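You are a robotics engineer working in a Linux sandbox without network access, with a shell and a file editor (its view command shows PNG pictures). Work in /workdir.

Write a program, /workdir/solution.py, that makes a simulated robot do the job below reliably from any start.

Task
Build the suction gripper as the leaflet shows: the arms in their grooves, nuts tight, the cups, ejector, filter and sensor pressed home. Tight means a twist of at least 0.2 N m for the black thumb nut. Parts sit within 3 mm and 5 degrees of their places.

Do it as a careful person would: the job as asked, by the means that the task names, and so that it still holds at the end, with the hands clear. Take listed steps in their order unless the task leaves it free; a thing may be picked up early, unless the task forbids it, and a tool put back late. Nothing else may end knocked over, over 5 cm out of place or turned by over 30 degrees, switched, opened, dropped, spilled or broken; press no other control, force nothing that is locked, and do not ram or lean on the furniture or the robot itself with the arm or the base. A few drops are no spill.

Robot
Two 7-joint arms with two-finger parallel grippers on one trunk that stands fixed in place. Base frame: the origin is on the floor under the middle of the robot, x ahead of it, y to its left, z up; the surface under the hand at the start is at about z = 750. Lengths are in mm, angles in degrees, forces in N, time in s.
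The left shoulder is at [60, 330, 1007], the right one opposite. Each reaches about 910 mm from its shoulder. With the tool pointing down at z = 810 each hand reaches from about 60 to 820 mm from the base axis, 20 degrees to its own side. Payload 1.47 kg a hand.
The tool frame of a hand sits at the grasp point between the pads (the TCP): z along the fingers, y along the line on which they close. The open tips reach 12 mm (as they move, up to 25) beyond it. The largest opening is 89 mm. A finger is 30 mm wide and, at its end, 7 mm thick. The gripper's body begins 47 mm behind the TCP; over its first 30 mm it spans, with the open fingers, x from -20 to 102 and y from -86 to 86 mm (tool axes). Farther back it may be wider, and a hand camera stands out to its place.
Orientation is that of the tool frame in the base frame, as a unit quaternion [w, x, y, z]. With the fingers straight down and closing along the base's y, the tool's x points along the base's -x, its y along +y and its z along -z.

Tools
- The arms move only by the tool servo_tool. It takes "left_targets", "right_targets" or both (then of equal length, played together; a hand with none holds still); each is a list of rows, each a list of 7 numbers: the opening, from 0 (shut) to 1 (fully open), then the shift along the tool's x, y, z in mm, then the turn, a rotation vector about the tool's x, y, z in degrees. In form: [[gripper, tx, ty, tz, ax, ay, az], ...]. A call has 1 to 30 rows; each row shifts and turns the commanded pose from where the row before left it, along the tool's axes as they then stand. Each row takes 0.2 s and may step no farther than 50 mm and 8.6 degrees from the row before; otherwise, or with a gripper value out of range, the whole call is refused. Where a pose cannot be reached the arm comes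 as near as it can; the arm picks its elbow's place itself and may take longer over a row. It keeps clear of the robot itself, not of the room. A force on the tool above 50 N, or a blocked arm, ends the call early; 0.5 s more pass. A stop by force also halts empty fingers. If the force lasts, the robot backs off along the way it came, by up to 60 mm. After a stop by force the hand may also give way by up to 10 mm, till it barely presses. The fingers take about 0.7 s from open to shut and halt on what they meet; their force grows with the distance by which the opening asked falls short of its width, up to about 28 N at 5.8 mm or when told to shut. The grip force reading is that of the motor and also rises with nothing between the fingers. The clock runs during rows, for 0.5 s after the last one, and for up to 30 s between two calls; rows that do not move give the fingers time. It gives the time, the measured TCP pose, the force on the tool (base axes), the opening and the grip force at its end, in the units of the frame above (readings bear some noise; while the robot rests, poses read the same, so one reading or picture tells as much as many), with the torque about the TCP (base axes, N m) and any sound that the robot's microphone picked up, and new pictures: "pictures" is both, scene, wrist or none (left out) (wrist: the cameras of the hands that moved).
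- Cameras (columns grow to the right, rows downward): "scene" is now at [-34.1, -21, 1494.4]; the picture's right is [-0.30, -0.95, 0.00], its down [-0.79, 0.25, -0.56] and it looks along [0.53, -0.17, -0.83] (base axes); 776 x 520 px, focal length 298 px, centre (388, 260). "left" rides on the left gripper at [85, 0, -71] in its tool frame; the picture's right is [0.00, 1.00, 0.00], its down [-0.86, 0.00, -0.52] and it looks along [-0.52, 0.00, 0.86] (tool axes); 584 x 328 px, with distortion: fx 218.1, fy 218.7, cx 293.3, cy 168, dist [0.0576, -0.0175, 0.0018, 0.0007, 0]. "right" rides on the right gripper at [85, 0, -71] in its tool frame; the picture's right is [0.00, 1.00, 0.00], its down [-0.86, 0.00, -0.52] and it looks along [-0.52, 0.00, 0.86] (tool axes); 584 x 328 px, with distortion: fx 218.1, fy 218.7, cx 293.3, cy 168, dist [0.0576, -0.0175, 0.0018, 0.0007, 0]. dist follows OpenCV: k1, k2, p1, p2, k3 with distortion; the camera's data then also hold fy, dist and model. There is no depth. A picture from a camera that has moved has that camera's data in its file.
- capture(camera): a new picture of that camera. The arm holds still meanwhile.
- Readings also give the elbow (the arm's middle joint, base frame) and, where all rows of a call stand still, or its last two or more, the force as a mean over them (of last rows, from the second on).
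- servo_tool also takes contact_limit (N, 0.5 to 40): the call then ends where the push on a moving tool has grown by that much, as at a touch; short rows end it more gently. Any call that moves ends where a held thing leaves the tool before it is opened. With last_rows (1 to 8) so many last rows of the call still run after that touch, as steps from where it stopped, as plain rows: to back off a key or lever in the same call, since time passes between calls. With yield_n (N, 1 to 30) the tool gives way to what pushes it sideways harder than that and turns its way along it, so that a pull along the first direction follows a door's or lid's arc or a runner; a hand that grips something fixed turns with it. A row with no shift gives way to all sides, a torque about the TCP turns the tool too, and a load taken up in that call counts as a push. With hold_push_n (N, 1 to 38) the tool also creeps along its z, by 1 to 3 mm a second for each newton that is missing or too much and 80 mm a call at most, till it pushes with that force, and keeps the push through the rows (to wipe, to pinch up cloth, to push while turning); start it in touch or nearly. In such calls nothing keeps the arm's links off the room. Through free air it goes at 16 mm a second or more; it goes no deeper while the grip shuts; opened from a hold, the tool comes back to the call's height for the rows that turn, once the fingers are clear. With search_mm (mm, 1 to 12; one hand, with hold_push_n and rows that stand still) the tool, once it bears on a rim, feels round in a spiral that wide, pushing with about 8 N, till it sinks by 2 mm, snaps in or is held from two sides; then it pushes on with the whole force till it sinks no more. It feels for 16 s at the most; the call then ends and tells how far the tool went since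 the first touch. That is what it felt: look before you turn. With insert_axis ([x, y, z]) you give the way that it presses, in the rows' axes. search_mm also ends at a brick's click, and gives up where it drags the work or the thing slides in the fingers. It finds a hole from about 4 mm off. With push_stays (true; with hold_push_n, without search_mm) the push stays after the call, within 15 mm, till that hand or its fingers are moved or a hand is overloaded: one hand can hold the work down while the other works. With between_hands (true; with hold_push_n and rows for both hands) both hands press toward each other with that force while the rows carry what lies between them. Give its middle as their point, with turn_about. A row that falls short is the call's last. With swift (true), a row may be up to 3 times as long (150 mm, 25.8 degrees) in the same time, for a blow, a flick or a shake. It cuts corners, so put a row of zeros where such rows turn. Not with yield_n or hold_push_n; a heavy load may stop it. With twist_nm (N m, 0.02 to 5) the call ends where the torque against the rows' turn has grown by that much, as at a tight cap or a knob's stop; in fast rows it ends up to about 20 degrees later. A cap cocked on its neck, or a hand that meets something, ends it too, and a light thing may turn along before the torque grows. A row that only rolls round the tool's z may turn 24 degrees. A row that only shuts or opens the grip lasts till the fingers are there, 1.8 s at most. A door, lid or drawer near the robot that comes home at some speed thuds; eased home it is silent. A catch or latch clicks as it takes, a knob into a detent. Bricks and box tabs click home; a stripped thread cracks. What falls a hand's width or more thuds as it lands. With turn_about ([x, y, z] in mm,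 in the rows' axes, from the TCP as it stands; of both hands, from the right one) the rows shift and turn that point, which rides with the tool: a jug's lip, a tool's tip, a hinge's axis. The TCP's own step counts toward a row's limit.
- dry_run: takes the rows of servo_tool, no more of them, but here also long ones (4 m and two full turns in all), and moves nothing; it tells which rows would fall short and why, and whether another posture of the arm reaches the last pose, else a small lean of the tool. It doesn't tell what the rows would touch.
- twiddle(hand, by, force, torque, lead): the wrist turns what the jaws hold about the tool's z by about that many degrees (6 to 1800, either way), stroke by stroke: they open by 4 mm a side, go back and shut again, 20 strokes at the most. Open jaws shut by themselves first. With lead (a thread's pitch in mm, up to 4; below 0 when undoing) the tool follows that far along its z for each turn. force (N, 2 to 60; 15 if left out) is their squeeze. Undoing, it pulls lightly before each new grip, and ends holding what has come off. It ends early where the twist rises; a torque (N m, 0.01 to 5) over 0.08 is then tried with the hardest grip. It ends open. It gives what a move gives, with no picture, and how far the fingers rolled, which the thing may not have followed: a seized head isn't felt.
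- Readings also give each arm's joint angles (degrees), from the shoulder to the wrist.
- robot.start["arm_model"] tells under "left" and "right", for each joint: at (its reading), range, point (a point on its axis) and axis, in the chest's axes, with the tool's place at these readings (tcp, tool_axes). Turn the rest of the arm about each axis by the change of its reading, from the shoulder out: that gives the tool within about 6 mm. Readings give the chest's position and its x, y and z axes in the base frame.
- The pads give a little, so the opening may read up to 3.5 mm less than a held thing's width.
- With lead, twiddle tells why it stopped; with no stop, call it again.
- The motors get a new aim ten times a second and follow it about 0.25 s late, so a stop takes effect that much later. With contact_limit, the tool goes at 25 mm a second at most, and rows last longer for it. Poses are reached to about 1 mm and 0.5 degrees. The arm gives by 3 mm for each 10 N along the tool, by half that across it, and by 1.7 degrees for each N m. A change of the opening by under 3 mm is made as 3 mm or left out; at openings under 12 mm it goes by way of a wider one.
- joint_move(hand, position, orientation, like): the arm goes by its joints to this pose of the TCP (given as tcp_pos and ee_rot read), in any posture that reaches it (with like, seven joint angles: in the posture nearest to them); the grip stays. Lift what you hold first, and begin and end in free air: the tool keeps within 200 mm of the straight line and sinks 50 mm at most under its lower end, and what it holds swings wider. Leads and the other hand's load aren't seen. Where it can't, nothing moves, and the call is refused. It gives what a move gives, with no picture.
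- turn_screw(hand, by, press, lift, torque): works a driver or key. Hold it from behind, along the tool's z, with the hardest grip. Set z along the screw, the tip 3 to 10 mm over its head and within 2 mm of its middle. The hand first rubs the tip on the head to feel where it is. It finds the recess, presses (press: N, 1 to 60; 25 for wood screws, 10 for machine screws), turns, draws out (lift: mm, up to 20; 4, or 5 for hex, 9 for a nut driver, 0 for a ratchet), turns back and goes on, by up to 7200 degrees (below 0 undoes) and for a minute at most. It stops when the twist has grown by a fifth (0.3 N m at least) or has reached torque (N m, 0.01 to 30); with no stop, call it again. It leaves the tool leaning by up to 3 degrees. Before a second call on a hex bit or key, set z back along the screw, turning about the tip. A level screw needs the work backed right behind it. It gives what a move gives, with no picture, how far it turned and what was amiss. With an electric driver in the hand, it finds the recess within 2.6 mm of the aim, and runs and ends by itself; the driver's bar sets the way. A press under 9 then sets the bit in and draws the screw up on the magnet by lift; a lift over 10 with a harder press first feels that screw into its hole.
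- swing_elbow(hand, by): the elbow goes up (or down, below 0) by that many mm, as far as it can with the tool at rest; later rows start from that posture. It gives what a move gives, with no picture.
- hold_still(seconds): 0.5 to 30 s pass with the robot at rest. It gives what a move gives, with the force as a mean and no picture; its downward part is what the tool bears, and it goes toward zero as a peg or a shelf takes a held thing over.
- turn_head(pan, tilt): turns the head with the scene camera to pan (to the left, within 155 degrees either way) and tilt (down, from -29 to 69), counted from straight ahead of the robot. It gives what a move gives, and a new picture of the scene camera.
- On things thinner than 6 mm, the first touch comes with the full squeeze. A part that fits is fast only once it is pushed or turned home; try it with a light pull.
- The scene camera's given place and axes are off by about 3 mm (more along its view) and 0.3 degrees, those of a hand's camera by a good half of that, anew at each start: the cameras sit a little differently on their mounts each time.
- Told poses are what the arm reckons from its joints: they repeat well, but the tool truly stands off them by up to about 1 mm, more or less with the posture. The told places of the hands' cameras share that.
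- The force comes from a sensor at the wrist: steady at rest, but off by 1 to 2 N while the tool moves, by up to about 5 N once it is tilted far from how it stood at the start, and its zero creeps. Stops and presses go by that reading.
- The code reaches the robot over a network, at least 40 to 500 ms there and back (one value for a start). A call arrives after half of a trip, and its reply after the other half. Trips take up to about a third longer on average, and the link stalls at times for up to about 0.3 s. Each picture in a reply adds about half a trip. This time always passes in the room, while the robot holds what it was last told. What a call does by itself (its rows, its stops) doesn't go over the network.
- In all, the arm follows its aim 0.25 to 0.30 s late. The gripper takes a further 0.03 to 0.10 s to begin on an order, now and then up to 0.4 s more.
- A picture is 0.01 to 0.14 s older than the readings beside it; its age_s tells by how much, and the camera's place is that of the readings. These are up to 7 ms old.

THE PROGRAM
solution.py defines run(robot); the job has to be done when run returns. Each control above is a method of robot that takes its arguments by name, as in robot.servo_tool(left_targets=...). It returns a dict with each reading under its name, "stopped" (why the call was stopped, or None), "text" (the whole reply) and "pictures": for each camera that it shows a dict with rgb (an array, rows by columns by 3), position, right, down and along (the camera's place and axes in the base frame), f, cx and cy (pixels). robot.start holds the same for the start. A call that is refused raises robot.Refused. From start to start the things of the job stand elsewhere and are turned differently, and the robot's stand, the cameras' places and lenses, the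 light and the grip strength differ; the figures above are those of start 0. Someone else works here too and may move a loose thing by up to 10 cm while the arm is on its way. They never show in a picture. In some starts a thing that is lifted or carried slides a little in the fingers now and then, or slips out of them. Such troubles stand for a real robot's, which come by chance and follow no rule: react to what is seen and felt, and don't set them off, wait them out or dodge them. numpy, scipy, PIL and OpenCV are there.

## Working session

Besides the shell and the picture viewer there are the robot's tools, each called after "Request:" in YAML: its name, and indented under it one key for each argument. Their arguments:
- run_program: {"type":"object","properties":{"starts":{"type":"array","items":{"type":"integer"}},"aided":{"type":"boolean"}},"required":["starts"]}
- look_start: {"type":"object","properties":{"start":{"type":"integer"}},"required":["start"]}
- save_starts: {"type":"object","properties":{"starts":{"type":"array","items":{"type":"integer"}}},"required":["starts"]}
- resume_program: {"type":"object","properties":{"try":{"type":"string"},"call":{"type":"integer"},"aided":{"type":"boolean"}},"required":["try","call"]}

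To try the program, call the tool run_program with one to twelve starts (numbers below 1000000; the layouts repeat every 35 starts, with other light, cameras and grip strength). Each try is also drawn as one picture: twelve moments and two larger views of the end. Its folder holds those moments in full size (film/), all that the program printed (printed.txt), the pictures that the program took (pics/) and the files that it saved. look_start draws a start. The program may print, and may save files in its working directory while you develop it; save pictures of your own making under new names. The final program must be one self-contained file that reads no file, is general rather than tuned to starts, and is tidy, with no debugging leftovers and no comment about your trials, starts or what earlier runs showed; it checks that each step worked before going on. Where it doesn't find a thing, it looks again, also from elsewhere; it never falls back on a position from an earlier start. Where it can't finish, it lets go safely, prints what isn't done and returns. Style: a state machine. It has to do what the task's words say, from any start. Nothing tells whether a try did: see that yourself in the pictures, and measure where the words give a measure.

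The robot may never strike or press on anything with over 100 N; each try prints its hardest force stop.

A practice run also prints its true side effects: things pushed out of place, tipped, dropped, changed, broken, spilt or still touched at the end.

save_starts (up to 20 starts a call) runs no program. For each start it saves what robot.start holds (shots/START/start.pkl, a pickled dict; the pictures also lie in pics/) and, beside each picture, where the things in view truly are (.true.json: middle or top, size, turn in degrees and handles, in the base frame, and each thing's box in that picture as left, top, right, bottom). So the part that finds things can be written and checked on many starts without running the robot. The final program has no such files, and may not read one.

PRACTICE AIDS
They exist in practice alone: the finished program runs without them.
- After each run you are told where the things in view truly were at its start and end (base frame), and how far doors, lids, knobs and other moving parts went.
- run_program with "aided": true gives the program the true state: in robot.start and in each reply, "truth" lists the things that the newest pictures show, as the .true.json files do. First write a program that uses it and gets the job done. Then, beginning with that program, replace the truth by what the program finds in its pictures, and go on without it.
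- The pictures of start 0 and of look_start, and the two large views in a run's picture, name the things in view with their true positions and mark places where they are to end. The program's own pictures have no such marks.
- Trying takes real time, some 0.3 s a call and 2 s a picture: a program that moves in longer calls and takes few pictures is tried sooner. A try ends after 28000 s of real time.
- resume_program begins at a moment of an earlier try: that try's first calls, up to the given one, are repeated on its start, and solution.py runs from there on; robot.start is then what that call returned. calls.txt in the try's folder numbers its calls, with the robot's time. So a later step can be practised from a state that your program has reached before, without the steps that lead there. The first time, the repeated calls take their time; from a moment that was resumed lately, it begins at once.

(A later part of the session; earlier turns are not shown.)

```bash
cd /workdir; cat src/d_vision.py
```

```text
# ---------------------------------------------------------------- pictures

# How each material looks under balanced light, once lit and once shaded: share, then mean and spread of
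# log brightness, log red/green and log blue/green, and how the last two change with the first. In hundredths.
COLOURS = np.array([
#COLOURS
]).reshape(-1, 2, 9) / 100
DARK = 10.0
EDGE_WORTH = 5.0
VARIED = (OTHER, STEEL, PAPER, CLOTH)


def colour_features(rgb):
    red, green, blue = np.moveaxis(np.log(rgb + np.float32(DARK)), -1, 0)
    return (red + green + blue) / 3, red - green, blue - green


def usual_rgb(material):
    bright, red, blue = np.moveaxis(COLOURS[material, 0, 1:4], -1, 0)
    return np.exp((bright - (red + blue) / 3)[..., None] + np.stack([red, 0 * red, blue], -1)) - DARK


def likeness(material, features):
    """Log density of the pixels' colours for a material."""
    best = np.full(features[0].shape, -np.inf, np.float32)
    for row in COLOURS[material].astype(np.float32):
        (share,), mean, spread, slope = np.split(row, (1, 4, 7))
        bright = features[0] - mean[0]
        off = (bright / spread[0]) ** 2
        for i in (1, 2):
            off += ((features[i] - mean[i] - slope[i - 1] * bright) / spread[i]) ** 2
        best = np.maximum(best, np.log(share / spread.prod()) - 2.76 - 5.5 * np.log1p(off / 8))
    return best


@functools.lru_cache(maxsize=None)
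def straightening(lens, distortion, focal, size):
    fx, fy, cx, cy = lens
    return cv2.initUndistortRectifyMap(
        np.array([[fx, 0, cx], [0, fy, cy], [0, 0, 1]]), np.array(distortion), None,
        np.array([[focal, 0, cx], [0, focal, cy], [0, 0, 1]]), size, cv2.CV_32FC1)


@functools.lru_cache(maxsize=4)
def smoothed(view):
    return cv2.GaussianBlur(view.rgb.astype(np.float32), (0, 0), 0.6)


def crisp(rgb):
    """The picture with each pixel of a blurred edge given the colour of the edge's nearer side."""
    image = cv2.GaussianBlur(rgb.astype(np.float32), (0, 0), 0.6)
    across_x, across_y = cv2.Sobel(image, -1, 1, 0), cv2.Sobel(image, -1, 0, 1)
    way = np.arctan2(2 * dot(across_x, across_y), dot(across_x, across_x) - dot(across_y, across_y)) / 2
    pixels = np.moveaxis(np.indices(way.shape, np.float32)[::-1], 0, -1)
    one, other = (cv2.remap(image, pixels + reach * np.dstack([np.cos(way), np.sin(way)]), None, cv2.INTER_LINEAR,
                            borderMode=cv2.BORDER_REPLICATE) - image for reach in (1.5, -1.5))
    nearer = np.where((norm(one) < norm(other))[..., None], one, other)
    return np.round(image + nearer * (dot(one, other) < 0)[..., None]).astype(np.uint8)


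class View:
    """A hand camera's picture, freed of its distortion."""

    def __init__(self, hand, picture):
        left, _, right = np.linalg.svd(np.stack([picture['right'], picture['down'], picture['along']], 1))
        self.hand, self.width = hand, hand.width
        self.tool = Pose(left @ right, picture['position']) @ CAMERA_MOUNT.inverse()
        self.focal, self.centre = 1.05 * picture['f'], vec(picture['cx'], picture['cy']) - 0.5
        self.size = np.array(picture['rgb'].shape[1::-1])
        lens = (picture['f'], picture.get('fy', picture['f']), *self.centre)
        maps = straightening(lens, tuple(picture.get('dist', np.zeros(5))), self.focal, tuple(self.size.tolist()))
        self.rgb = cv2.remap(np.ascontiguousarray(picture['rgb']), *maps, cv2.INTER_CUBIC,
                             borderMode=cv2.BORDER_REPLICATE)
        self.crisp, self.gain = crisp(self.rgb), np.ones(3, np.float32)

    @property
    def camera(self):
        return self.tool @ self.hand.camera

    @property
    def smooth(self):
        return smoothed(self)

    def project(self, points):
        """Pixels and depths of points."""
        camera = self.camera
        local = (points - camera.pos) @ camera.rot
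        return self.focal * local[..., :2] / np.maximum(local[..., 2:], 5) + self.centre, local[..., 2]

    def rays(self, pixels):
        """The way from the camera through each pixel, for each mm of depth."""
        rot = self.camera.rot
        return (pixels - self.centre) / self.focal @ rot[:, :2].T + rot[:, 2]

    def frames(self, pixels, border=0):
        return ((pixels >= border) & (pixels <= self.size - 1 - border)).all(-1)

    def sample(self, image, pixels, how=cv2.INTER_LINEAR):
        return cv2.remap(image, pixels.astype(np.float32), None, how)

    def balance(self, things):
        """Sets the colour gains that give the table and the board their usual colours."""
        patch = Patch(self, things, step=6)
        ratio = np.log(usual_rgb(patch.material) / np.maximum(self.rgb[patch.window], 5))
        level, board, plain = ratio.mean(-1), patch.material == BOARD, np.isin(patch.material, (TABLE, BOARD))
        if board.sum() > 300:
            self.hand.tint = np.median((ratio - level[..., None])[board], 0)
        if plain.sum() > 100:
            self.gain = np.exp(np.percentile(level[plain], 40) + self.hand.tint).astype(np.float32)


class Patch:
    """A part of a view, with the depth and the material that the known things give each of its pixels."""

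    def __init__(self, view, things, around=None, step=1, jaws_hide=True):
        self.view, self.step = view, step
        self.low, high = np.zeros(2, int), view.size
        if around is not None:
            pixels, _ = view.project(around)
            self.low = np.clip(pixels.min(0), 0, view.size - 1).astype(int)
            high = np.clip(pixels.max(0) + 1, self.low + 1, view.size).astype(int)
        self.window = np.s_[self.low[1]:high[1]:step, self.low[0]:high[0]:step]
        self.pixels = np.stack(np.meshgrid(*[np.arange(a, b, step) for a, b in zip(self.low, high)]), -1)
        self.eye, self.rays = view.camera.pos, view.rays(self.pixels).astype(np.float32)
        self.depth = np.full(self.pixels.shape[:2], np.inf, np.float32)
        self.material = np.full(self.depth.shape, OTHER, np.uint8)
        for solid, pose in things + [(jaws(round(view.width)), view.tool)] * jaws_hide:
            self.paint(solid, pose)

    def paint(self, solid, pose):
        pixels, depths = self.view.project(pose(solid.corners))
        cells = (pixels - self.low) / self.step
        cut = (depths.min(1) < 5)[:, None]
        size = self.depth.shape[::-1]
        lows = np.clip(np.where(cut, 0, cells.min(1)), 0, size).astype(int)
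        highs = np.clip(np.where(cut, size, cells.max(1) + 1), 0, size).astype(int)
        for piece in np.flatnonzero((highs > lows).all(1) & (depths.max(1) > 5)):
            box = np.s_[lows[piece, 1]:highs[piece, 1], lows[piece, 0]:highs[piece, 0]]
            depth = solid.cast(pose, self.eye, self.rays[box].reshape(-1, 3), [piece])[0].reshape(self.depth[box].shape)
            self.material[box][depth < self.depth[box]] = solid.material[piece]
            self.depth[box] = np.minimum(depth, self.depth[box])

    def look_up(self, image, pixels):
        cells = np.clip(np.round((pixels - self.low) / self.step).astype(int), 0, np.array(image.shape[1::-1]) - 1)
        return image[cells[..., 1], cells[..., 0]]

    def features(self):
        return colour_features(self.view.crisp[self.window] * self.view.gain)

    def likeness(self):
        return np.array([likeness(material, self.features) for material in range(len(COLOURS))])

    def nearest(self):
        """The least depth of the known things round each pixel."""
        return cv2.erode(np.minimum(self.depth, 1e4), np.ones((3, 3), np.uint8))

    def expected(self):
        """How well the known things in and next to each pixel, or else anything unknown, account for its colour."""
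        best = self.likeness.max(0) - 3
        reach = np.ones((5, 5) if self.step == 1 else (3, 3), np.uint8)
        for material in np.unique(self.material):
            near = cv2.dilate((self.material == material).view(np.uint8), reach) > 0
            np.maximum(best, self.likeness[material], out=best, where=near)
        return best

    def evidence(self, material):
        """How much better this material accounts for each pixel than the known things do."""
        return np.maximum(self.likeness[material] - self.expected, -3)


class Witness:
    """Tells how well a solid at given poses accounts for what a view shows round some place."""

    def __init__(self, view, things, solid, around, budget):
        pixels, _ = view.project(around)
        outline = cv2.convexHull(np.clip(pixels, -view.size, 2 * view.size).astype(np.float32))
        step = int(np.clip(np.sqrt(cv2.contourArea(outline) / budget) + 0.5, 1, 6))
        patch = Patch(view, things, around, step)
        inside = np.zeros(patch.depth.shape, np.uint8)
        cv2.fillConvexPoly(inside, np.round((outline - patch.low) / step).astype(np.int32), 1)
        inside = inside > 0
        self.solid, self.eye, self.area = solid, patch.eye, step * step
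        self.rays, self.nearest = patch.rays[inside], patch.nearest[inside] + 12
        self.evidence = np.repeat([patch.evidence(material)[inside] for material in solid.material], 3, 0)
        number = np.where(inside, np.cumsum(inside).reshape(inside.shape) - 1, -1)
        pairs = np.c_[np.r_[number[1:].ravel(), number[:, 1:].ravel()], np.r_[number[:-1].ravel(), number[:, :-1].ravel()]]
        self.one, self.other = pairs[pairs.min(1) >= 0].T
        shade = np.log(view.smooth[patch.window][inside] + 2 * DARK)
        contrast = norm(shade[self.one] - shade[self.other])
        self.edges = (EDGE_WORTH / step * (contrast / (contrast + 0.06 * step ** 0.5) - 0.55)).astype(np.float32)

    def judge(self, poses):
        """The evidence of colours and edges summed over the pixels that the solid would show in, and the
        number of pixels that it would cover."""
        depth, faces = self.solid.cast(poses, self.eye, self.rays)
        covered, seen = np.isfinite(depth), depth < self.nearest
        colours = (self.evidence[faces, np.arange(len(self.rays))] * seen).sum(-1)
        faces = (faces + 1) * seen
        edges = (faces[..., self.one] != faces[..., self.other]) @ self.edges
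        return (colours + edges) * self.area, covered.sum(-1) * self.area


def trace_edges(patch, solid, pose, reach):
    """Looks for the solid's edges up to reach pixels from where they should show. For each edge point that
    should show it gives the point, how its pixel moves across the edge with it, the offset found and a weight."""
    view, camera = patch.view, patch.view.camera
    points, tangents = solid.edges(pose.inverse()(camera.pos))
    points, tangents = pose(points), tangents @ pose.rot.T
    pixels, depths = view.project(points)
    keep = view.frames(pixels, 4) & (depths > 20)
    points, tangents, pixels, depths = points[keep], tangents[keep], pixels[keep], depths[keep]
    normals = unit(view.project(points + 0.1 * tangents)[0] - pixels)[:, ::-1] * (1, -1)
    probes = pixels + vec(0, 0.7, -0.7)[:, None, None] * normals
    own, faces = solid.cast(pose, camera.pos, view.rays(probes.reshape(-1, 2)))
    own, material = own.reshape(3, -1), solid.material[faces.reshape(3, -1) // 3]
    material = np.where(np.isfinite(own), material, patch.look_up(patch.material, probes))
    own = np.minimum(own, 1e4)
    hidden = patch.look_up(patch.nearest, pixels + vec(0, 1.5, -1.5)[:, None, None] * normals).min(0) < depths - 5
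    keep = ~hidden & (own[0] > depths - 2.3) & ((material[1] != material[2]) | (abs(own[1] - own[2]) > 4))
    if not keep.any():
        return np.zeros((0, 3)), np.zeros((0, 3)), np.zeros(0), np.zeros(0)
    points, pixels, depths, normals, sides = points[keep], pixels[keep], depths[keep], normals[keep], material[1:, keep]

    steps = np.arange(-reach - 0.5, reach + 0.6, 0.5)
    profile = view.sample(view.smooth, pixels[:, None] + steps[:, None] * normals[:, None], cv2.INTER_CUBIC) * view.gain
    change, steps = profile[:, 2:] - profile[:, :-2], steps[1:-1]
    contrast = usual_rgb(sides[0]) - usual_rgb(sides[1])
    foreseen = (norm(contrast) > 70) & ~np.isin(sides, VARIED).any(0)
    strength = np.where(foreseen[:, None], dot(change, unit(contrast)[:, None]), norm(change))
    peak = np.clip((strength * np.exp(-0.5 * (steps / reach) ** 2)).argmax(1), 1, len(steps) - 2)
    before, top, after = (strength[np.arange(len(peak)), peak + k] for k in (-1, 0, 1))
    offsets = steps[peak] + 0.5 * np.clip(0.5 * (before - after) / np.minimum(before - 2 * top + after, -1e-6), -1, 1)
    weights = np.minimum(top / 30, 1) * ((top >= np.maximum(before, after) - 1) & (top > 7))
    slope = np.c_[view.focal * normals, -dot(pixels - view.centre, normals)] / depths[:, None]
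    return points, slope @ camera.rot.T, offsets, weights


class Fit:
    """A rigid group of (solid, place) whose pose is to be fitted to the edges in some patches. spread is the
    doubt about it, three shifts and three turns along the axes of frame. A carried group rides with the tool."""

    def __init__(self, members, pose, spread, patches=(), frame=None, carried=False):
        self.members, self.patches, self.carried = members, patches, carried
        self.frame = pose if frame is None else frame
        self.local = self.frame.inverse() @ pose
        self.spread, self.moved = np.array(spread, float), np.zeros(6)
        self.support = 0.0

    @property
    def pose(self):
        return self.frame @ Pose(turn(self.moved[3:]), self.moved[:3]) @ self.local

    def lever(self, points, slopes, base):
        frame = base @ self.frame
        return np.c_[slopes @ frame.rot, np.radians(np.cross(points - frame(self.moved[:3]), slopes) @ frame.rot)]

    def solved(self, reaches=(4, 3, 2, 2)):
        fit_edges([self], reaches)
        return self


def fit_edges(fits, reaches, cameras=None):
    """Moves the fits, and those of the hands' cameras if given, till the edges meet those in the pictures."""
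    cameras = cameras or {}
    every = [*fits, *cameras.values()]
    columns = {fit: np.s_[6 * i:6 * i + 6] for i, fit in enumerate(every)}
    stiffness = np.concatenate([fit.spread for fit in every]) ** -2
    for reach in reaches:
        normal, pull = np.diag(stiffness), -stiffness * np.concatenate([fit.moved for fit in every])
        for fit in fits:
            found = [np.zeros(0, bool)]
            for patch, (solid, place) in itertools.product(fit.patches, fit.members):
                view = patch.view
                base = view.tool if fit.carried else Pose()
                points, slopes, offsets, weights = trace_edges(patch, solid, base @ fit.pose @ place, reach)
                found.append((weights > 0) & (abs(offsets) < 1))
                lever = np.zeros((len(points), len(pull)))
                lever[:, columns[fit]] = fit.lever(points, slopes, base)
                if view.hand in cameras:
                    lever[:, columns[cameras[view.hand]]] = -cameras[view.hand].lever(points, slopes, view.tool)
                weights = 2 * weights / (1 + (offsets / (0.2 * reach)) ** 2) / (1 + len(points) / 400)
                normal += lever.T @ (lever * weights[:, None])
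                pull += lever.T @ (weights * offsets)
            found = np.concatenate(found)
            fit.support = found.sum() / max(len(found), 20)
        step = np.linalg.solve(normal, pull)
        for fit in every:
            fit.moved += step[columns[fit]]
        for hand, fit in cameras.items():
            hand.camera = fit.pose
```

```bash
cd /workdir; cat src/e_world.py
```

```text
# ---------------------------------------------------------------- the world as it is known

class Relief:
    """The heights of things over the table, in square cells."""
    CELL, CORNER, SHAPE = 2.0, vec(100, -1000), (520, 1000)

    def __init__(self, heights):
        self.heights = heights

    @classmethod
    def level(cls, height):
        return cls(np.full(cls.SHAPE, height, np.float32))

    def cells(self, points):
        rows, columns = (np.clip(((points[..., i] - self.CORNER[i]) / self.CELL).astype(np.int32), 0, self.SHAPE[i] - 1)
                         for i in (0, 1))
        return rows * self.SHAPE[1] + columns

    def plus(self, things):
        heights = self.heights.copy()
        for solid, pose in things:
            points = pose(solid.skin(1.4))
            np.maximum.at(heights.ravel(), self.cells(points), points[:, 2].astype(np.float32))
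        return Relief(heights)

    def widened(self, by):
        size = 2 * round(abs(by) / self.CELL) + 1
        shape = cv2.getStructuringElement(cv2.MORPH_ELLIPSE if size < 22 else cv2.MORPH_RECT, (size, size))
        return Relief((cv2.dilate if by > 0 else cv2.erode)(self.heights, shape))

    def gaps(self, points):
        """How far each point is above the relief."""
        return points[..., 2] - self.heights.ravel()[self.cells(points)]


class Chart:
    """What several views show on level planes, in the cells of a frame, and where shapes fit it."""
    CELL = 4.0

    def __init__(self, patches, frame, xs, ys):
        self.patches, self.frame, self.corner = patches, frame, vec(xs[0], ys[0])
        xs, ys = np.arange(*xs, self.CELL), np.arange(*ys, self.CELL)
        self.points = grid(xs, ys, [0]).reshape(len(xs), len(ys), 3)

    def layer(self, height, image_of):
        total, weight = np.zeros(self.points.shape[:2]), np.full(self.points.shape[:2], 0.15)
        for patch in self.patches:
            pixels, depths = patch.view.project(self.frame(self.points + height * Z))
            seen = patch.view.frames(pixels) & (depths > 20) & (patch.look_up(patch.nearest, pixels) > depths - 25)
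            worth = seen * (300 / np.maximum(depths, 200)) ** 2
            total += worth * patch.view.sample(image_of(patch), (pixels - patch.low) / patch.step)
            weight += worth
        return (total / weight).astype(np.float32)

    def evidence(self, height, material):
        return self.layer(height, lambda patch: patch.evidence(material))

    def places(self, shapes, yaws, apart=20):
        """Yields (score, pose) for the best places of a figure, the best first. shapes pairs layers with the
        rectangles (x0, x1, y0, y1, weight) that should lie on them."""
        best, turned = np.full(self.points.shape[:2], -np.inf), np.zeros(self.points.shape[:2])
        half = max(np.hypot(np.abs(box[:2]).max(), np.abs(box[2:4]).max()) for _, boxes in shapes for box in boxes)
        line = np.arange(-(half // self.CELL), half // self.CELL + 1) * self.CELL
        for yaw in yaws:
            x, y, _ = (grid(line, line, [0]) @ spin(2, yaw)).T
            score = 0
            for layer, boxes in shapes:
                masks = [(x >= x0) & (x <= x1) & (y >= y0) & (y <= y1) for x0, x1, y0, y1, _ in boxes]
                kernel = sum(mask * box[4] / max(mask.sum(), 1) for mask, box in zip(masks, boxes))
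                score = score + cv2.filter2D(layer, -1, kernel.reshape(len(line), -1), borderType=cv2.BORDER_CONSTANT)
            turned[score > best] = yaw
            best = np.maximum(best, score)
        while True:
            cell = np.unravel_index(best.argmax(), best.shape)
            yield best[cell], self.frame @ Pose(spin(2, turned[cell]), self.points[cell])
            best[norm(self.points - self.points[cell]) < apart] = -np.inf


@dataclass(eq=False)
class Part:
    """A part whose place is known, with the views that have shown it there."""
    kind: Kind
    pose: Pose
    views: list = field(default_factory=list)
    slot: object = None
    stays_free: bool = False

    @property
    def middle(self):
        return self.pose(self.kind.solid.middle)

    @property
    def thing(self):
        return self.kind.solid, self.pose


@dataclass(eq=False)
class Slot:
    """A place for a part on the body, or on the arm in another slot."""
    name: str
    kind: Kind
    seat: Pose
    entry: float            # how far above its seat the part first meets the stud, nipple or port
    slack: float            # how far above its seat it comes to rest unless it is pressed or turned
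    carrier: object = None
    part: Part = None
    place: Pose = None      # where the part was seen, in the body's frame
    fast: bool = False      # whether the part has been felt or heard to be home
    done: bool = False


def leaflet_slots():
    """The slots in the order in which the leaflet fills them."""
    sides = ('left', 'right', 'middle')
    arms = [Slot(f'{side} arm', kind, Pose(pos=(0, y, 67)), 27, 0)
            for side, kind, y in zip(sides, (LONG_ARM, LONG_ARM, SHORT_ARM), STUDS)]
    nuts = [Slot(f'{side} nut', NUT, Pose(pos=(0, y, 81)), 13, 5.3) for side, y in zip(sides, STUDS)]
    cups = [Slot(f'{end} cup of the {arm.name}', kind, Pose(pos=(sign * arm.kind.reach, 0, 35.7)), 9.3, 7.5, arm)
            for arm, kind in zip(arms, (BLUE_CUP, BLUE_CUP, ORANGE_CUP)) for end, sign in (('far', 1), ('near', -1))]
    fittings = [Slot(kind.name, kind, Pose(pos=(x, y, 67.4)), 10, 4.4) for kind, (x, y) in zip(FITTINGS, PORTS)]
    return arms + nuts + cups + fittings


def tumbled(kind, guesses):
    """Poses from rows of the part's middle, yaw, pitch and roll."""
    rot = spin(2, guesses[..., 3]) @ spin(1, guesses[..., 4]) @ spin(0, guesses[..., 5])
    return Pose(rot, guesses[..., :3] - rot @ kind.solid.middle)


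def guess_of(kind, pose):
    middle = pose(kind.solid.middle)
    if kind.is_arm:
        return np.r_[middle, Rotation.from_matrix(np.array(pose.rot)).as_euler('ZYX', degrees=True)]
    return np.r_[middle, bearing(pose.axis), angle(pose.axis, Z), 0]


def at_rest(kind, guesses):
    """The guesses, each turned to the nearest way in which the part can lie on a level surface."""
    free, level = (5, 4) if kind.is_arm else (4, 5)
    rests = np.r_[kind.rests, np.negative(kind.rests)]
    guesses = guesses.copy()
    guesses[:, free] = rests[abs(guesses[:, free, None] - rests).argmin(1)]
    guesses[:, level] = 0
    return guesses


def bulk_of(kind):
    """The middle of what has the part's own colour."""
    return kind.solid.bounds[kind.solid.material == kind.colour].mean((0, 2))


def all_ways(kind, place):
    """Guesses for the ways in which a part may lie with its bulk at a place."""
    if kind.is_arm:
        ways = grid([bearing(place.rot[:, 0])], [0], (0, 0, 0, 20, -20, 40, -40, 55, -55, 90, -90, 90, -90))
    else:
        ways = np.r_[grid([0, 90, 180], [0, 180], [0]), grid(np.arange(0, 360, 60), [30], [0]),
                     grid(np.arange(0, 360, 24), [rest for rest in kind.rests if 0 < rest < 180], [0])]
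    guesses = np.c_[np.tile(place.pos, (len(ways), 1)), ways]
    guesses[:, :3] += tumbled(kind, guesses).rot @ (kind.solid.middle - bulk_of(kind))
    return guesses


def evolve(scores_of, guesses, scale, rounds, tidy=None):
    """The best row that is bred from the guesses. Each round keeps some rows and gives each a brood, shifted and
    turned at random by so much."""
    random = np.random.default_rng(0)
    best, scores = guesses, np.zeros(len(guesses))
    for keep, brood, shift, twist in rounds:
        best = best[np.argsort(-scores, kind='stable')[:keep]]
        rows = np.repeat(best, brood, 0)
        child = np.arange(len(rows)) % brood > 0
        noise = random.normal(size=rows.shape) * (random.random(rows.shape) < 0.65)
        rows += noise * scale * np.repeat((shift, twist), 3) * child[:, None]
        if tidy:
            tidy(rows, child[:, None] & (random.random((len(rows), 2)) < (0.45, 0.65)))
        scores = scores_of(rows).reshape(len(best), brood)
        best, scores = rows.reshape(len(best), brood, 6)[np.arange(len(best)), scores.argmax(1)], scores.max(1)
    return best[scores.argmax()]


def quality_of(witnesses, pose):
    """The mean evidence for a pose: about 2 where a part is there, under 0.5 where it isn't."""
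    evidence, area = np.sum([witness.judge(pose) for witness in witnesses], 0)
    return evidence / max(area, 150)


class World:
    """Where the board, the body and the parts are, as the pictures have shown."""
    WIDE = ((48, 7, 5.0, 10), (16, 18, 4.0, 10), (9, 26, 2.8, 7), (5, 40, 2.0, 5), (3, 50, 1.3, 3.5),
            (2, 60, 0.8, 2.2), (1, 80, 0.5, 1.4), (1, 80, 0.3, 1.0))
    NARROW = ((999, 1, 0, 0), (12, 16, 3, 3), (6, 24, 2, 2), (3, 36, 1.2, 1.2), (2, 40, 0.7, 0.7), (1, 60, 0.4, 0.4), (1, 60, 0.2, 0.2))
    WORK_AREA = (-420, 270), (-540, 540)
    THERE = 0.6

    def __init__(self):
        self.board = self.body = self.leaflet = self.floor = None
        self.bench = self.firm_bench = Relief.level(TABLE_TOP + 130)
        self.body_lost = False
        self.parts, self.slots = [], leaflet_slots()
        self.sockets = [Slot('socket', None, Pose(pos=(-90, y, 3)), 9, 0) for y in SOCKETS]

    def seat(self, slot):
        if slot in self.sockets:
            return self.board @ slot.seat
        if slot.carrier:
            return self.body @ (slot.carrier.place if slot.carrier.part else slot.carrier.seat) @ slot.seat
        return self.body @ slot.seat

    def mounted(self):
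        return [slot for slot in self.slots if slot.part]

    def loose(self, kind=None):
        return [part for part in self.parts if part.slot not in self.slots and kind in (None, part.kind)]

    def missing(self, kind):
        return kind.count - sum(part.kind is kind for part in self.parts)

    def put(self, part, pose, slot=None):
        """Notes that a part is at this pose now, in a slot or in none."""
        if part.slot and part.slot is not slot:
            part.slot.part, part.slot.fast, part.slot.done = None, False, False
        part.pose, part.slot = pose, slot
        if slot:
            slot.part, slot.place = part, self.body.inverse() @ pose

    def forget(self, part):
        self.put(part, part.pose)
        self.parts.remove(part)

    def move_body(self, pose):
        self.body = pose
        for slot in self.mounted():
            slot.part.pose = pose @ slot.place

    def things(self, without=()):
        """The known things as (solid, pose); without names parts, or the solids of the board or the body."""
        fixed = [(SURROUNDINGS, self.board), (KIT_BOARD, self.board), (LEAFLET, self.leaflet), (BODY, self.body)]
        return ([thing for thing in fixed if thing[1] is not None and thing[0] not in without]
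                + [part.thing for part in self.parts if part not in without])

    def relief(self, without=(), firm=False):
        return (self.firm_bench if firm else self.bench).plus(self.things([SURROUNDINGS, KIT_BOARD, LEAFLET, *without]))

    @staticmethod
    def bareness(patch):
        """1 where the table's blue shows, -1 elsewhere."""
        return np.clip((patch.features[2] - patch.features[1] - 0.2) * 10, -1, 1)

    def find_board(self, views):
        """Looks for the board as a rectangle with bare table round it."""
        chart = Chart([Patch(view, [], step=2) for view in views], Pose(pos=(0, 0, TABLE_TOP + BOARD_THICKNESS)),
                      (200, 1000), (-750, 750))
        x0, x1, y0, y1 = PANEL[:4]
        rims = [(x0, x0 + 20, y0, y1, -1), (x0 - 20, x0, y0, y1, 1), (x1 - 20, x1, y0, y1, -1), (x1, x1 + 20, y0, y1, 1),
                (x0, x1, y0, y0 + 20, -1), (x0, x1, y0 - 20, y0, 1), (x0, x1, y1 - 20, y1, -1), (x0, x1, y1, y1 + 20, 1)]
        score, pose = next(chart.places([(chart.layer(0, self.bareness), rims)], np.arange(-20, 21, 2)))
        if score > 1.3:
            self.board = self.body = pose
        return score > 1.3

    def find_leaflet(self, views):
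        """Looks behind the board for the leaflet's foot."""
        chart = Chart([Patch(view, self.things([LEAFLET]), step=2) for view in views], self.board, (130, 330), (-400, 400))
        foot = [(0, 16, -205, 205, -3), (-16, 0, -205, 205, 3), (0, 16, 215, 240, 1), (0, 16, -240, -215, 1),
                (0, 16, 180, 205, -1), (0, 16, -205, -180, -1)]
        _, pose = next(chart.places([(chart.layer(-BOARD_THICKNESS, self.bareness), foot)], np.arange(-10, 11)))
        fit = Fit([(LEAFLET, LEAFLET_LEAN)], pose.shifted(-BOARD_THICKNESS * Z), (4, 4, 0.01, 0.01, 0.01, 1), chart.patches)
        self.leaflet = fit.solved().pose @ LEAFLET_LEAN

    def body_fit(self, views, shift, twist):
        arms = [slot for slot in self.mounted() if slot.kind.is_arm]
        rest = self.things([BODY] + [slot.part for slot in arms])
        level = Pose(self.board.rot @ spin(2, bearing(self.board.rot.T @ self.body.rot[:, 0])),
                     vec(*self.body.pos[:2], self.board.pos[2]))
        return Fit([(BODY, Pose())] + [(slot.kind.solid, slot.place) for slot in arms], level,
                   (shift, shift, 0.6, 0.1, 0.1, twist), [Patch(view, rest, step=2) for view in views])

    def follow_body(self, views):
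        """Corrects the body's pose, if the views show it near there."""
        fit = self.body_fit(views, 2, 0.7).solved((7, 5, 3, 2, 2))
        if fit.support > 0.4:
            self.move_body(fit.pose)
        return fit.support > 0.4

    def follow_board(self, views):
        patches = [Patch(view, self.things([KIT_BOARD]), step=2) for view in views]
        self.board = Fit([(KIT_BOARD, Pose())], self.board, (1.2, 1.2, 0.3, 0.02, 0.02, 0.05), patches).solved().pose

    def follow_arm(self, slot, views):
        """Corrects how a mounted arm lies in its groove."""
        patches = [Patch(view, self.things([slot.part]), step=2) for view in views]
        fit = Fit([(slot.kind.solid, Pose())], slot.part.pose, (0.4, 0.4, 0.2, 0.2, 0.15, 1), patches).solved()
        if fit.support > 0.4:
            self.put(slot.part, fit.pose, slot)

    def follow_part(self, slot, views):
        """Corrects the pose of the part in a slot, if the views show it there."""
        part, seat = slot.part, self.seat(slot)
        self.put(part, seat, slot)
        heights = np.unique([0, slot.slack, slot.entry / 2, slot.entry])
        if slot.kind.is_arm:
            guesses, spread = grid([0], [0], np.r_[heights, 5], [0], (0, -5, 5), (0, -5, 5)), vec(0.6, 0.6, 1, 1, 1, 2)
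        else:
            guesses, spread = grid([0], [0], heights, (0, -10, 10), (0, -10, 10), [0]), vec(0.5, 0.5, 3, 3, 3, 0.01)
        pose, quality = self.trace(part, views, seat, spread, guesses)
        self.put(part, pose, slot)
        return quality > self.THERE

    def misfit(self, slot):
        """How far the part in a slot is shifted and turned from its seat."""
        off = self.seat(slot).inverse() @ slot.part.pose
        return off.pos, norm(turn_of(off.rot)) if slot.kind.is_arm else angle(off.axis, Z)

    def find_body(self, views):
        """Looks for the body all over the board."""
        rest = self.things([BODY] + [slot.part for slot in self.mounted()])
        chart = Chart([Patch(view, rest, step=2) for view in views], self.board, (-300, 260), (-350, 350))
        shapes = [(chart.evidence(67, SILVER), [(-16, 16, -130, 130, 2)]),
                  (chart.evidence(12, PLATE), [(30, 62, -86, 86, 1), (-50, -30, -86, 86, 1)]),
                  (chart.evidence(67, BLOCK), [(22, 40, 44, 68, 0.5), (-40, -22, 44, 68, 0.5)])]
        before = self.body
        self.move_body(next(chart.places(shapes, np.arange(-45, 46, 3)))[1])
        fit = self.body_fit(views, 5, 2).solved((5, 4, 3, 2))
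        self.move_body(fit.pose if fit.support > 0.4 else before)
        return fit.support > 0.4

    def map_bench(self, views):
        """Finds the board, the body and the leaflet exactly, and how the cameras truly sit on the hands."""
        if not self.find_board(views):
            return False
        for view in views + views:
            view.balance(self.things())
        rest = self.things([KIT_BOARD])
        board = Fit([(KIT_BOARD, Pose())], self.board, (5, 5, 0.4, 0.03, 0.03, 1.5),
                    [Patch(view, rest, step=2) for view in views])
        self.board = board.solved((8, 6, 4, 3)).pose
        if not self.find_body(views):
            return False
        body = self.body_fit(views, 5, 2)
        cameras, jaw_fits = {}, []
        for hand in dict.fromkeys(view.hand for view in views):
            cameras[hand] = Fit([], CAMERA_MOUNT, (1.2, 1.2, 2.2, 0.2, 0.2, 0.2))
            patches = [Patch(view, self.things(), step=2, jaws_hide=False) for view in views if view.hand is hand]
            jaw_fits.append(Fit([(fingers(patches[0].view.width), Pose())], Pose(), (0.2, 0.1, 0.2, 0.01, 0.01, 0.01),
                                patches[:3], carried=True))
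        fit_edges([board, body, *jaw_fits], (8, 6, 4, 3, 2, 2), cameras)
        self.board, self.body = board.pose, body.pose
        self.find_leaflet(views)
        self.lay_out()
        return board.support > 0.35 and body.support > 0.35

    def lay_out(self):
        """Works out the heights of what parts can lie on, of all that stands still, and of that without the cloth's fringe."""
        table = Relief.level(self.board.pos[2] - BOARD_THICKNESS)
        self.floor = table.plus([(Solid([PANEL, *RESTS]), self.board)])
        cloths = table.plus([(Solid(SURROUNDINGS.boxes[1:], SURROUNDINGS.cones), self.board)])
        self.bench, self.firm_bench = (relief.plus([(KIT_BOARD, self.board), (LEAFLET, self.leaflet)])
                                       for relief in (cloths, cloths.widened(-18)))
        Solid.skin.cache_clear()

    def best_views(self, views, point, count):
        """The views that show a point largest and with least in its way."""
        worth = []
        for view in views:
            pixels, depths = view.project(point + grid((-9, 9), (-9, 9), (0, 9)))
            seen = view.frames(pixels, 3) & (depths > 40)
            for solid, pose in (jaws(round(view.width)), view.tool), (BODY, self.body):
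                seen &= solid.cast(pose, view.camera.pos, view.rays(pixels))[0] > depths - 15
            worth.append(seen.mean() ** 2 / depths.mean() ** 2 if seen.mean() > 0.4 else 0)
        return [views[i] for i in np.argsort(worth)[::-1][:count] if worth[i]]

    def witnesses(self, kind, poses, margin, views, part=None):
        around, things = poses(kind.solid.hull(margin)).reshape(-1, 3), self.things([part])
        return [Witness(view, things, kind.solid, around, 2200 if kind.is_arm else 1100) for view in views]

    def settle(self, kind, guesses, views, part=None, rounds=WIDE):
        """The pose near the guesses at which a loose part best accounts for the views, and its quality."""
        witnesses = self.witnesses(kind, tumbled(kind, guesses), 2 * rounds[0][2] + 2, views, part)
        underside = kind.solid.skin(5)
        on_top = guesses[:, 2].mean() > self.board.pos[2] + 42
        floor = self.relief([part]) if on_top else self.floor.plus([(Solid(BODY.boxes[:1]), self.body)])

        def gaps_of(rows):
            return floor.gaps(tumbled(kind, rows)(underside)).min(-1)

        def tidy(rows, chosen):
            rested, dropped = chosen.T
            rows[rested] = at_rest(kind, rows[rested])
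            rows[dropped, 2] -= gaps_of(rows[dropped])

        def scores_of(rows):
            total = sum(witness.judge(tumbled(kind, rows))[0] for witness in witnesses)
            askew = np.minimum(norm(at_rest(kind, rows) - rows) / 5, 1) ** 2
            gaps = gaps_of(rows)
            buried = np.maximum(-gaps - 1, 0) + np.maximum(-self.bench.gaps(rows[:, :3]), 0)
            return total - abs(total) * (0.03 * askew + 0.02 * np.log1p((gaps / 1.5) ** 2) + 0.02 * buried)

        scale = vec(1, 1, 0.7, 0.25, 0.2, 1.5) if kind.is_arm else vec(1, 1, 0.7, 1.3, 0.8, 0)
        pose = tumbled(kind, evolve(scores_of, guesses, scale, rounds, tidy))
        return pose, quality_of(witnesses, pose)

    def trace(self, part, views, frame, spread, guesses, shape=Pose()):
        """Follows a part that is held or mounted: its pose after a move along the axes of frame, of about the
        size of spread, and the pose's quality. shape deforms the part where it stands."""
        kind, local = part.kind, frame.inverse() @ part.pose
        witnesses = self.witnesses(kind, shape @ part.pose, 4 + abs(guesses[:, :3]).max(), views, part)

        def poses_of(rows):
            return frame @ Pose(turn(rows[..., 3:]), rows[..., :3]) @ local

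        def scores_of(rows):
            total = sum(witness.judge(shape @ poses_of(rows))[0] for witness in witnesses)
            return total - abs(total) * 0.01 * np.log1p((rows / spread) ** 2).sum(-1)

        row = evolve(scores_of, guesses, np.minimum(spread, (1, 1, 1, 2, 2, 2)), self.NARROW)
        pose, things = poses_of(row), self.things([part])
        patches = [Patch(view, things, pose(kind.solid.hull(8))) for view in views]
        fit = Fit([(kind.solid, pose.inverse() @ shape @ pose)], part.pose, np.maximum(spread, abs(row) / 2), patches, frame)
        fit.moved = row.copy()
        return fit.solved((2.5, 2, 2)).pose, quality_of(witnesses, shape @ pose)

    def refresh(self, part, view):
        """Corrects a loose part's pose from a close view, if that shows it near there."""
        kind = part.kind
        bulk = Pose(part.pose.rot, part.pose(bulk_of(kind)))
        known = np.tile(guess_of(kind, part.pose), (6, 1))
        pose, quality = self.settle(kind, np.r_[known, all_ways(kind, bulk)], [view], part)
        if quality < self.THERE:
            return False
        stayed = norm(pose(bulk_of(kind)) - bulk.pos) < 6 and part.views
        part.views = [view] + (part.views[:3] if stayed else [])
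        if stayed:
            pose, _ = self.settle(kind, np.r_[known[:3], np.tile(guess_of(kind, pose), (3, 1))], part.views, part, self.WIDE[3:])
        self.put(part, pose, part.slot if norm(pose.pos - part.pose.pos) < 6 else None)
        return True

    def weed(self, views):
        """Forgets the loose parts that the views show not to be at their places."""
        for part in self.loose():
            chosen = self.best_views(views, part.middle, 2)
            if chosen and quality_of(self.witnesses(part.kind, part.pose, 2, chosen, part), part.pose) < -0.5:
                self.forget(part)

    def detect(self, views, height=10):
        """Looks in the views, at about this height over the board, for the parts whose places aren't known."""
        chart = Chart([Patch(view, self.things(), step=2) for view in views], self.board, *self.WORK_AREA)
        for kind in filter(self.missing, KINDS):
            if kind.is_arm:
                layer = np.maximum(chart.evidence(height - 6, kind.colour), chart.evidence(height + 7, kind.colour))
                half = kind.solid.high[0]
                figure = [(-half, half, -7, 7, 1), (-half, half, 18, 26, -0.15), (-half, half, -26, -18, -0.15)]
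                places = chart.places([(layer, figure)], np.arange(0, 180, 4), apart=25)
            else:
                places = chart.places([(chart.evidence(height, kind.colour), [(-9, 9, -9, 9, 1)])], [0])
            found = []
            for score, place in itertools.islice(places, self.missing(kind) + 14):
                if score < (0.1 if self.missing(kind) > 0 else 0.6):
                    break
                place = place.shifted((height + 2) * Z)
                taken = [norm(part.pose(part.kind.solid.skin(5)) - place.pos).min() for part in self.parts]
                chosen = self.best_views(views, place.pos, 4)
                if min(taken, default=99) < 9 or not chosen or self.bench.gaps(place.pos) < -12:
                    continue
                pose, quality = self.settle(kind, all_ways(kind, place), chosen)
                if quality > self.THERE:
                    found.append((quality, Part(kind, pose, chosen)))
                    self.parts.append(found[-1][1])
            for _, part in sorted(found, key=lambda pair: pair[0])[:max(0, -self.missing(kind))]:
                self.parts.remove(part)
```

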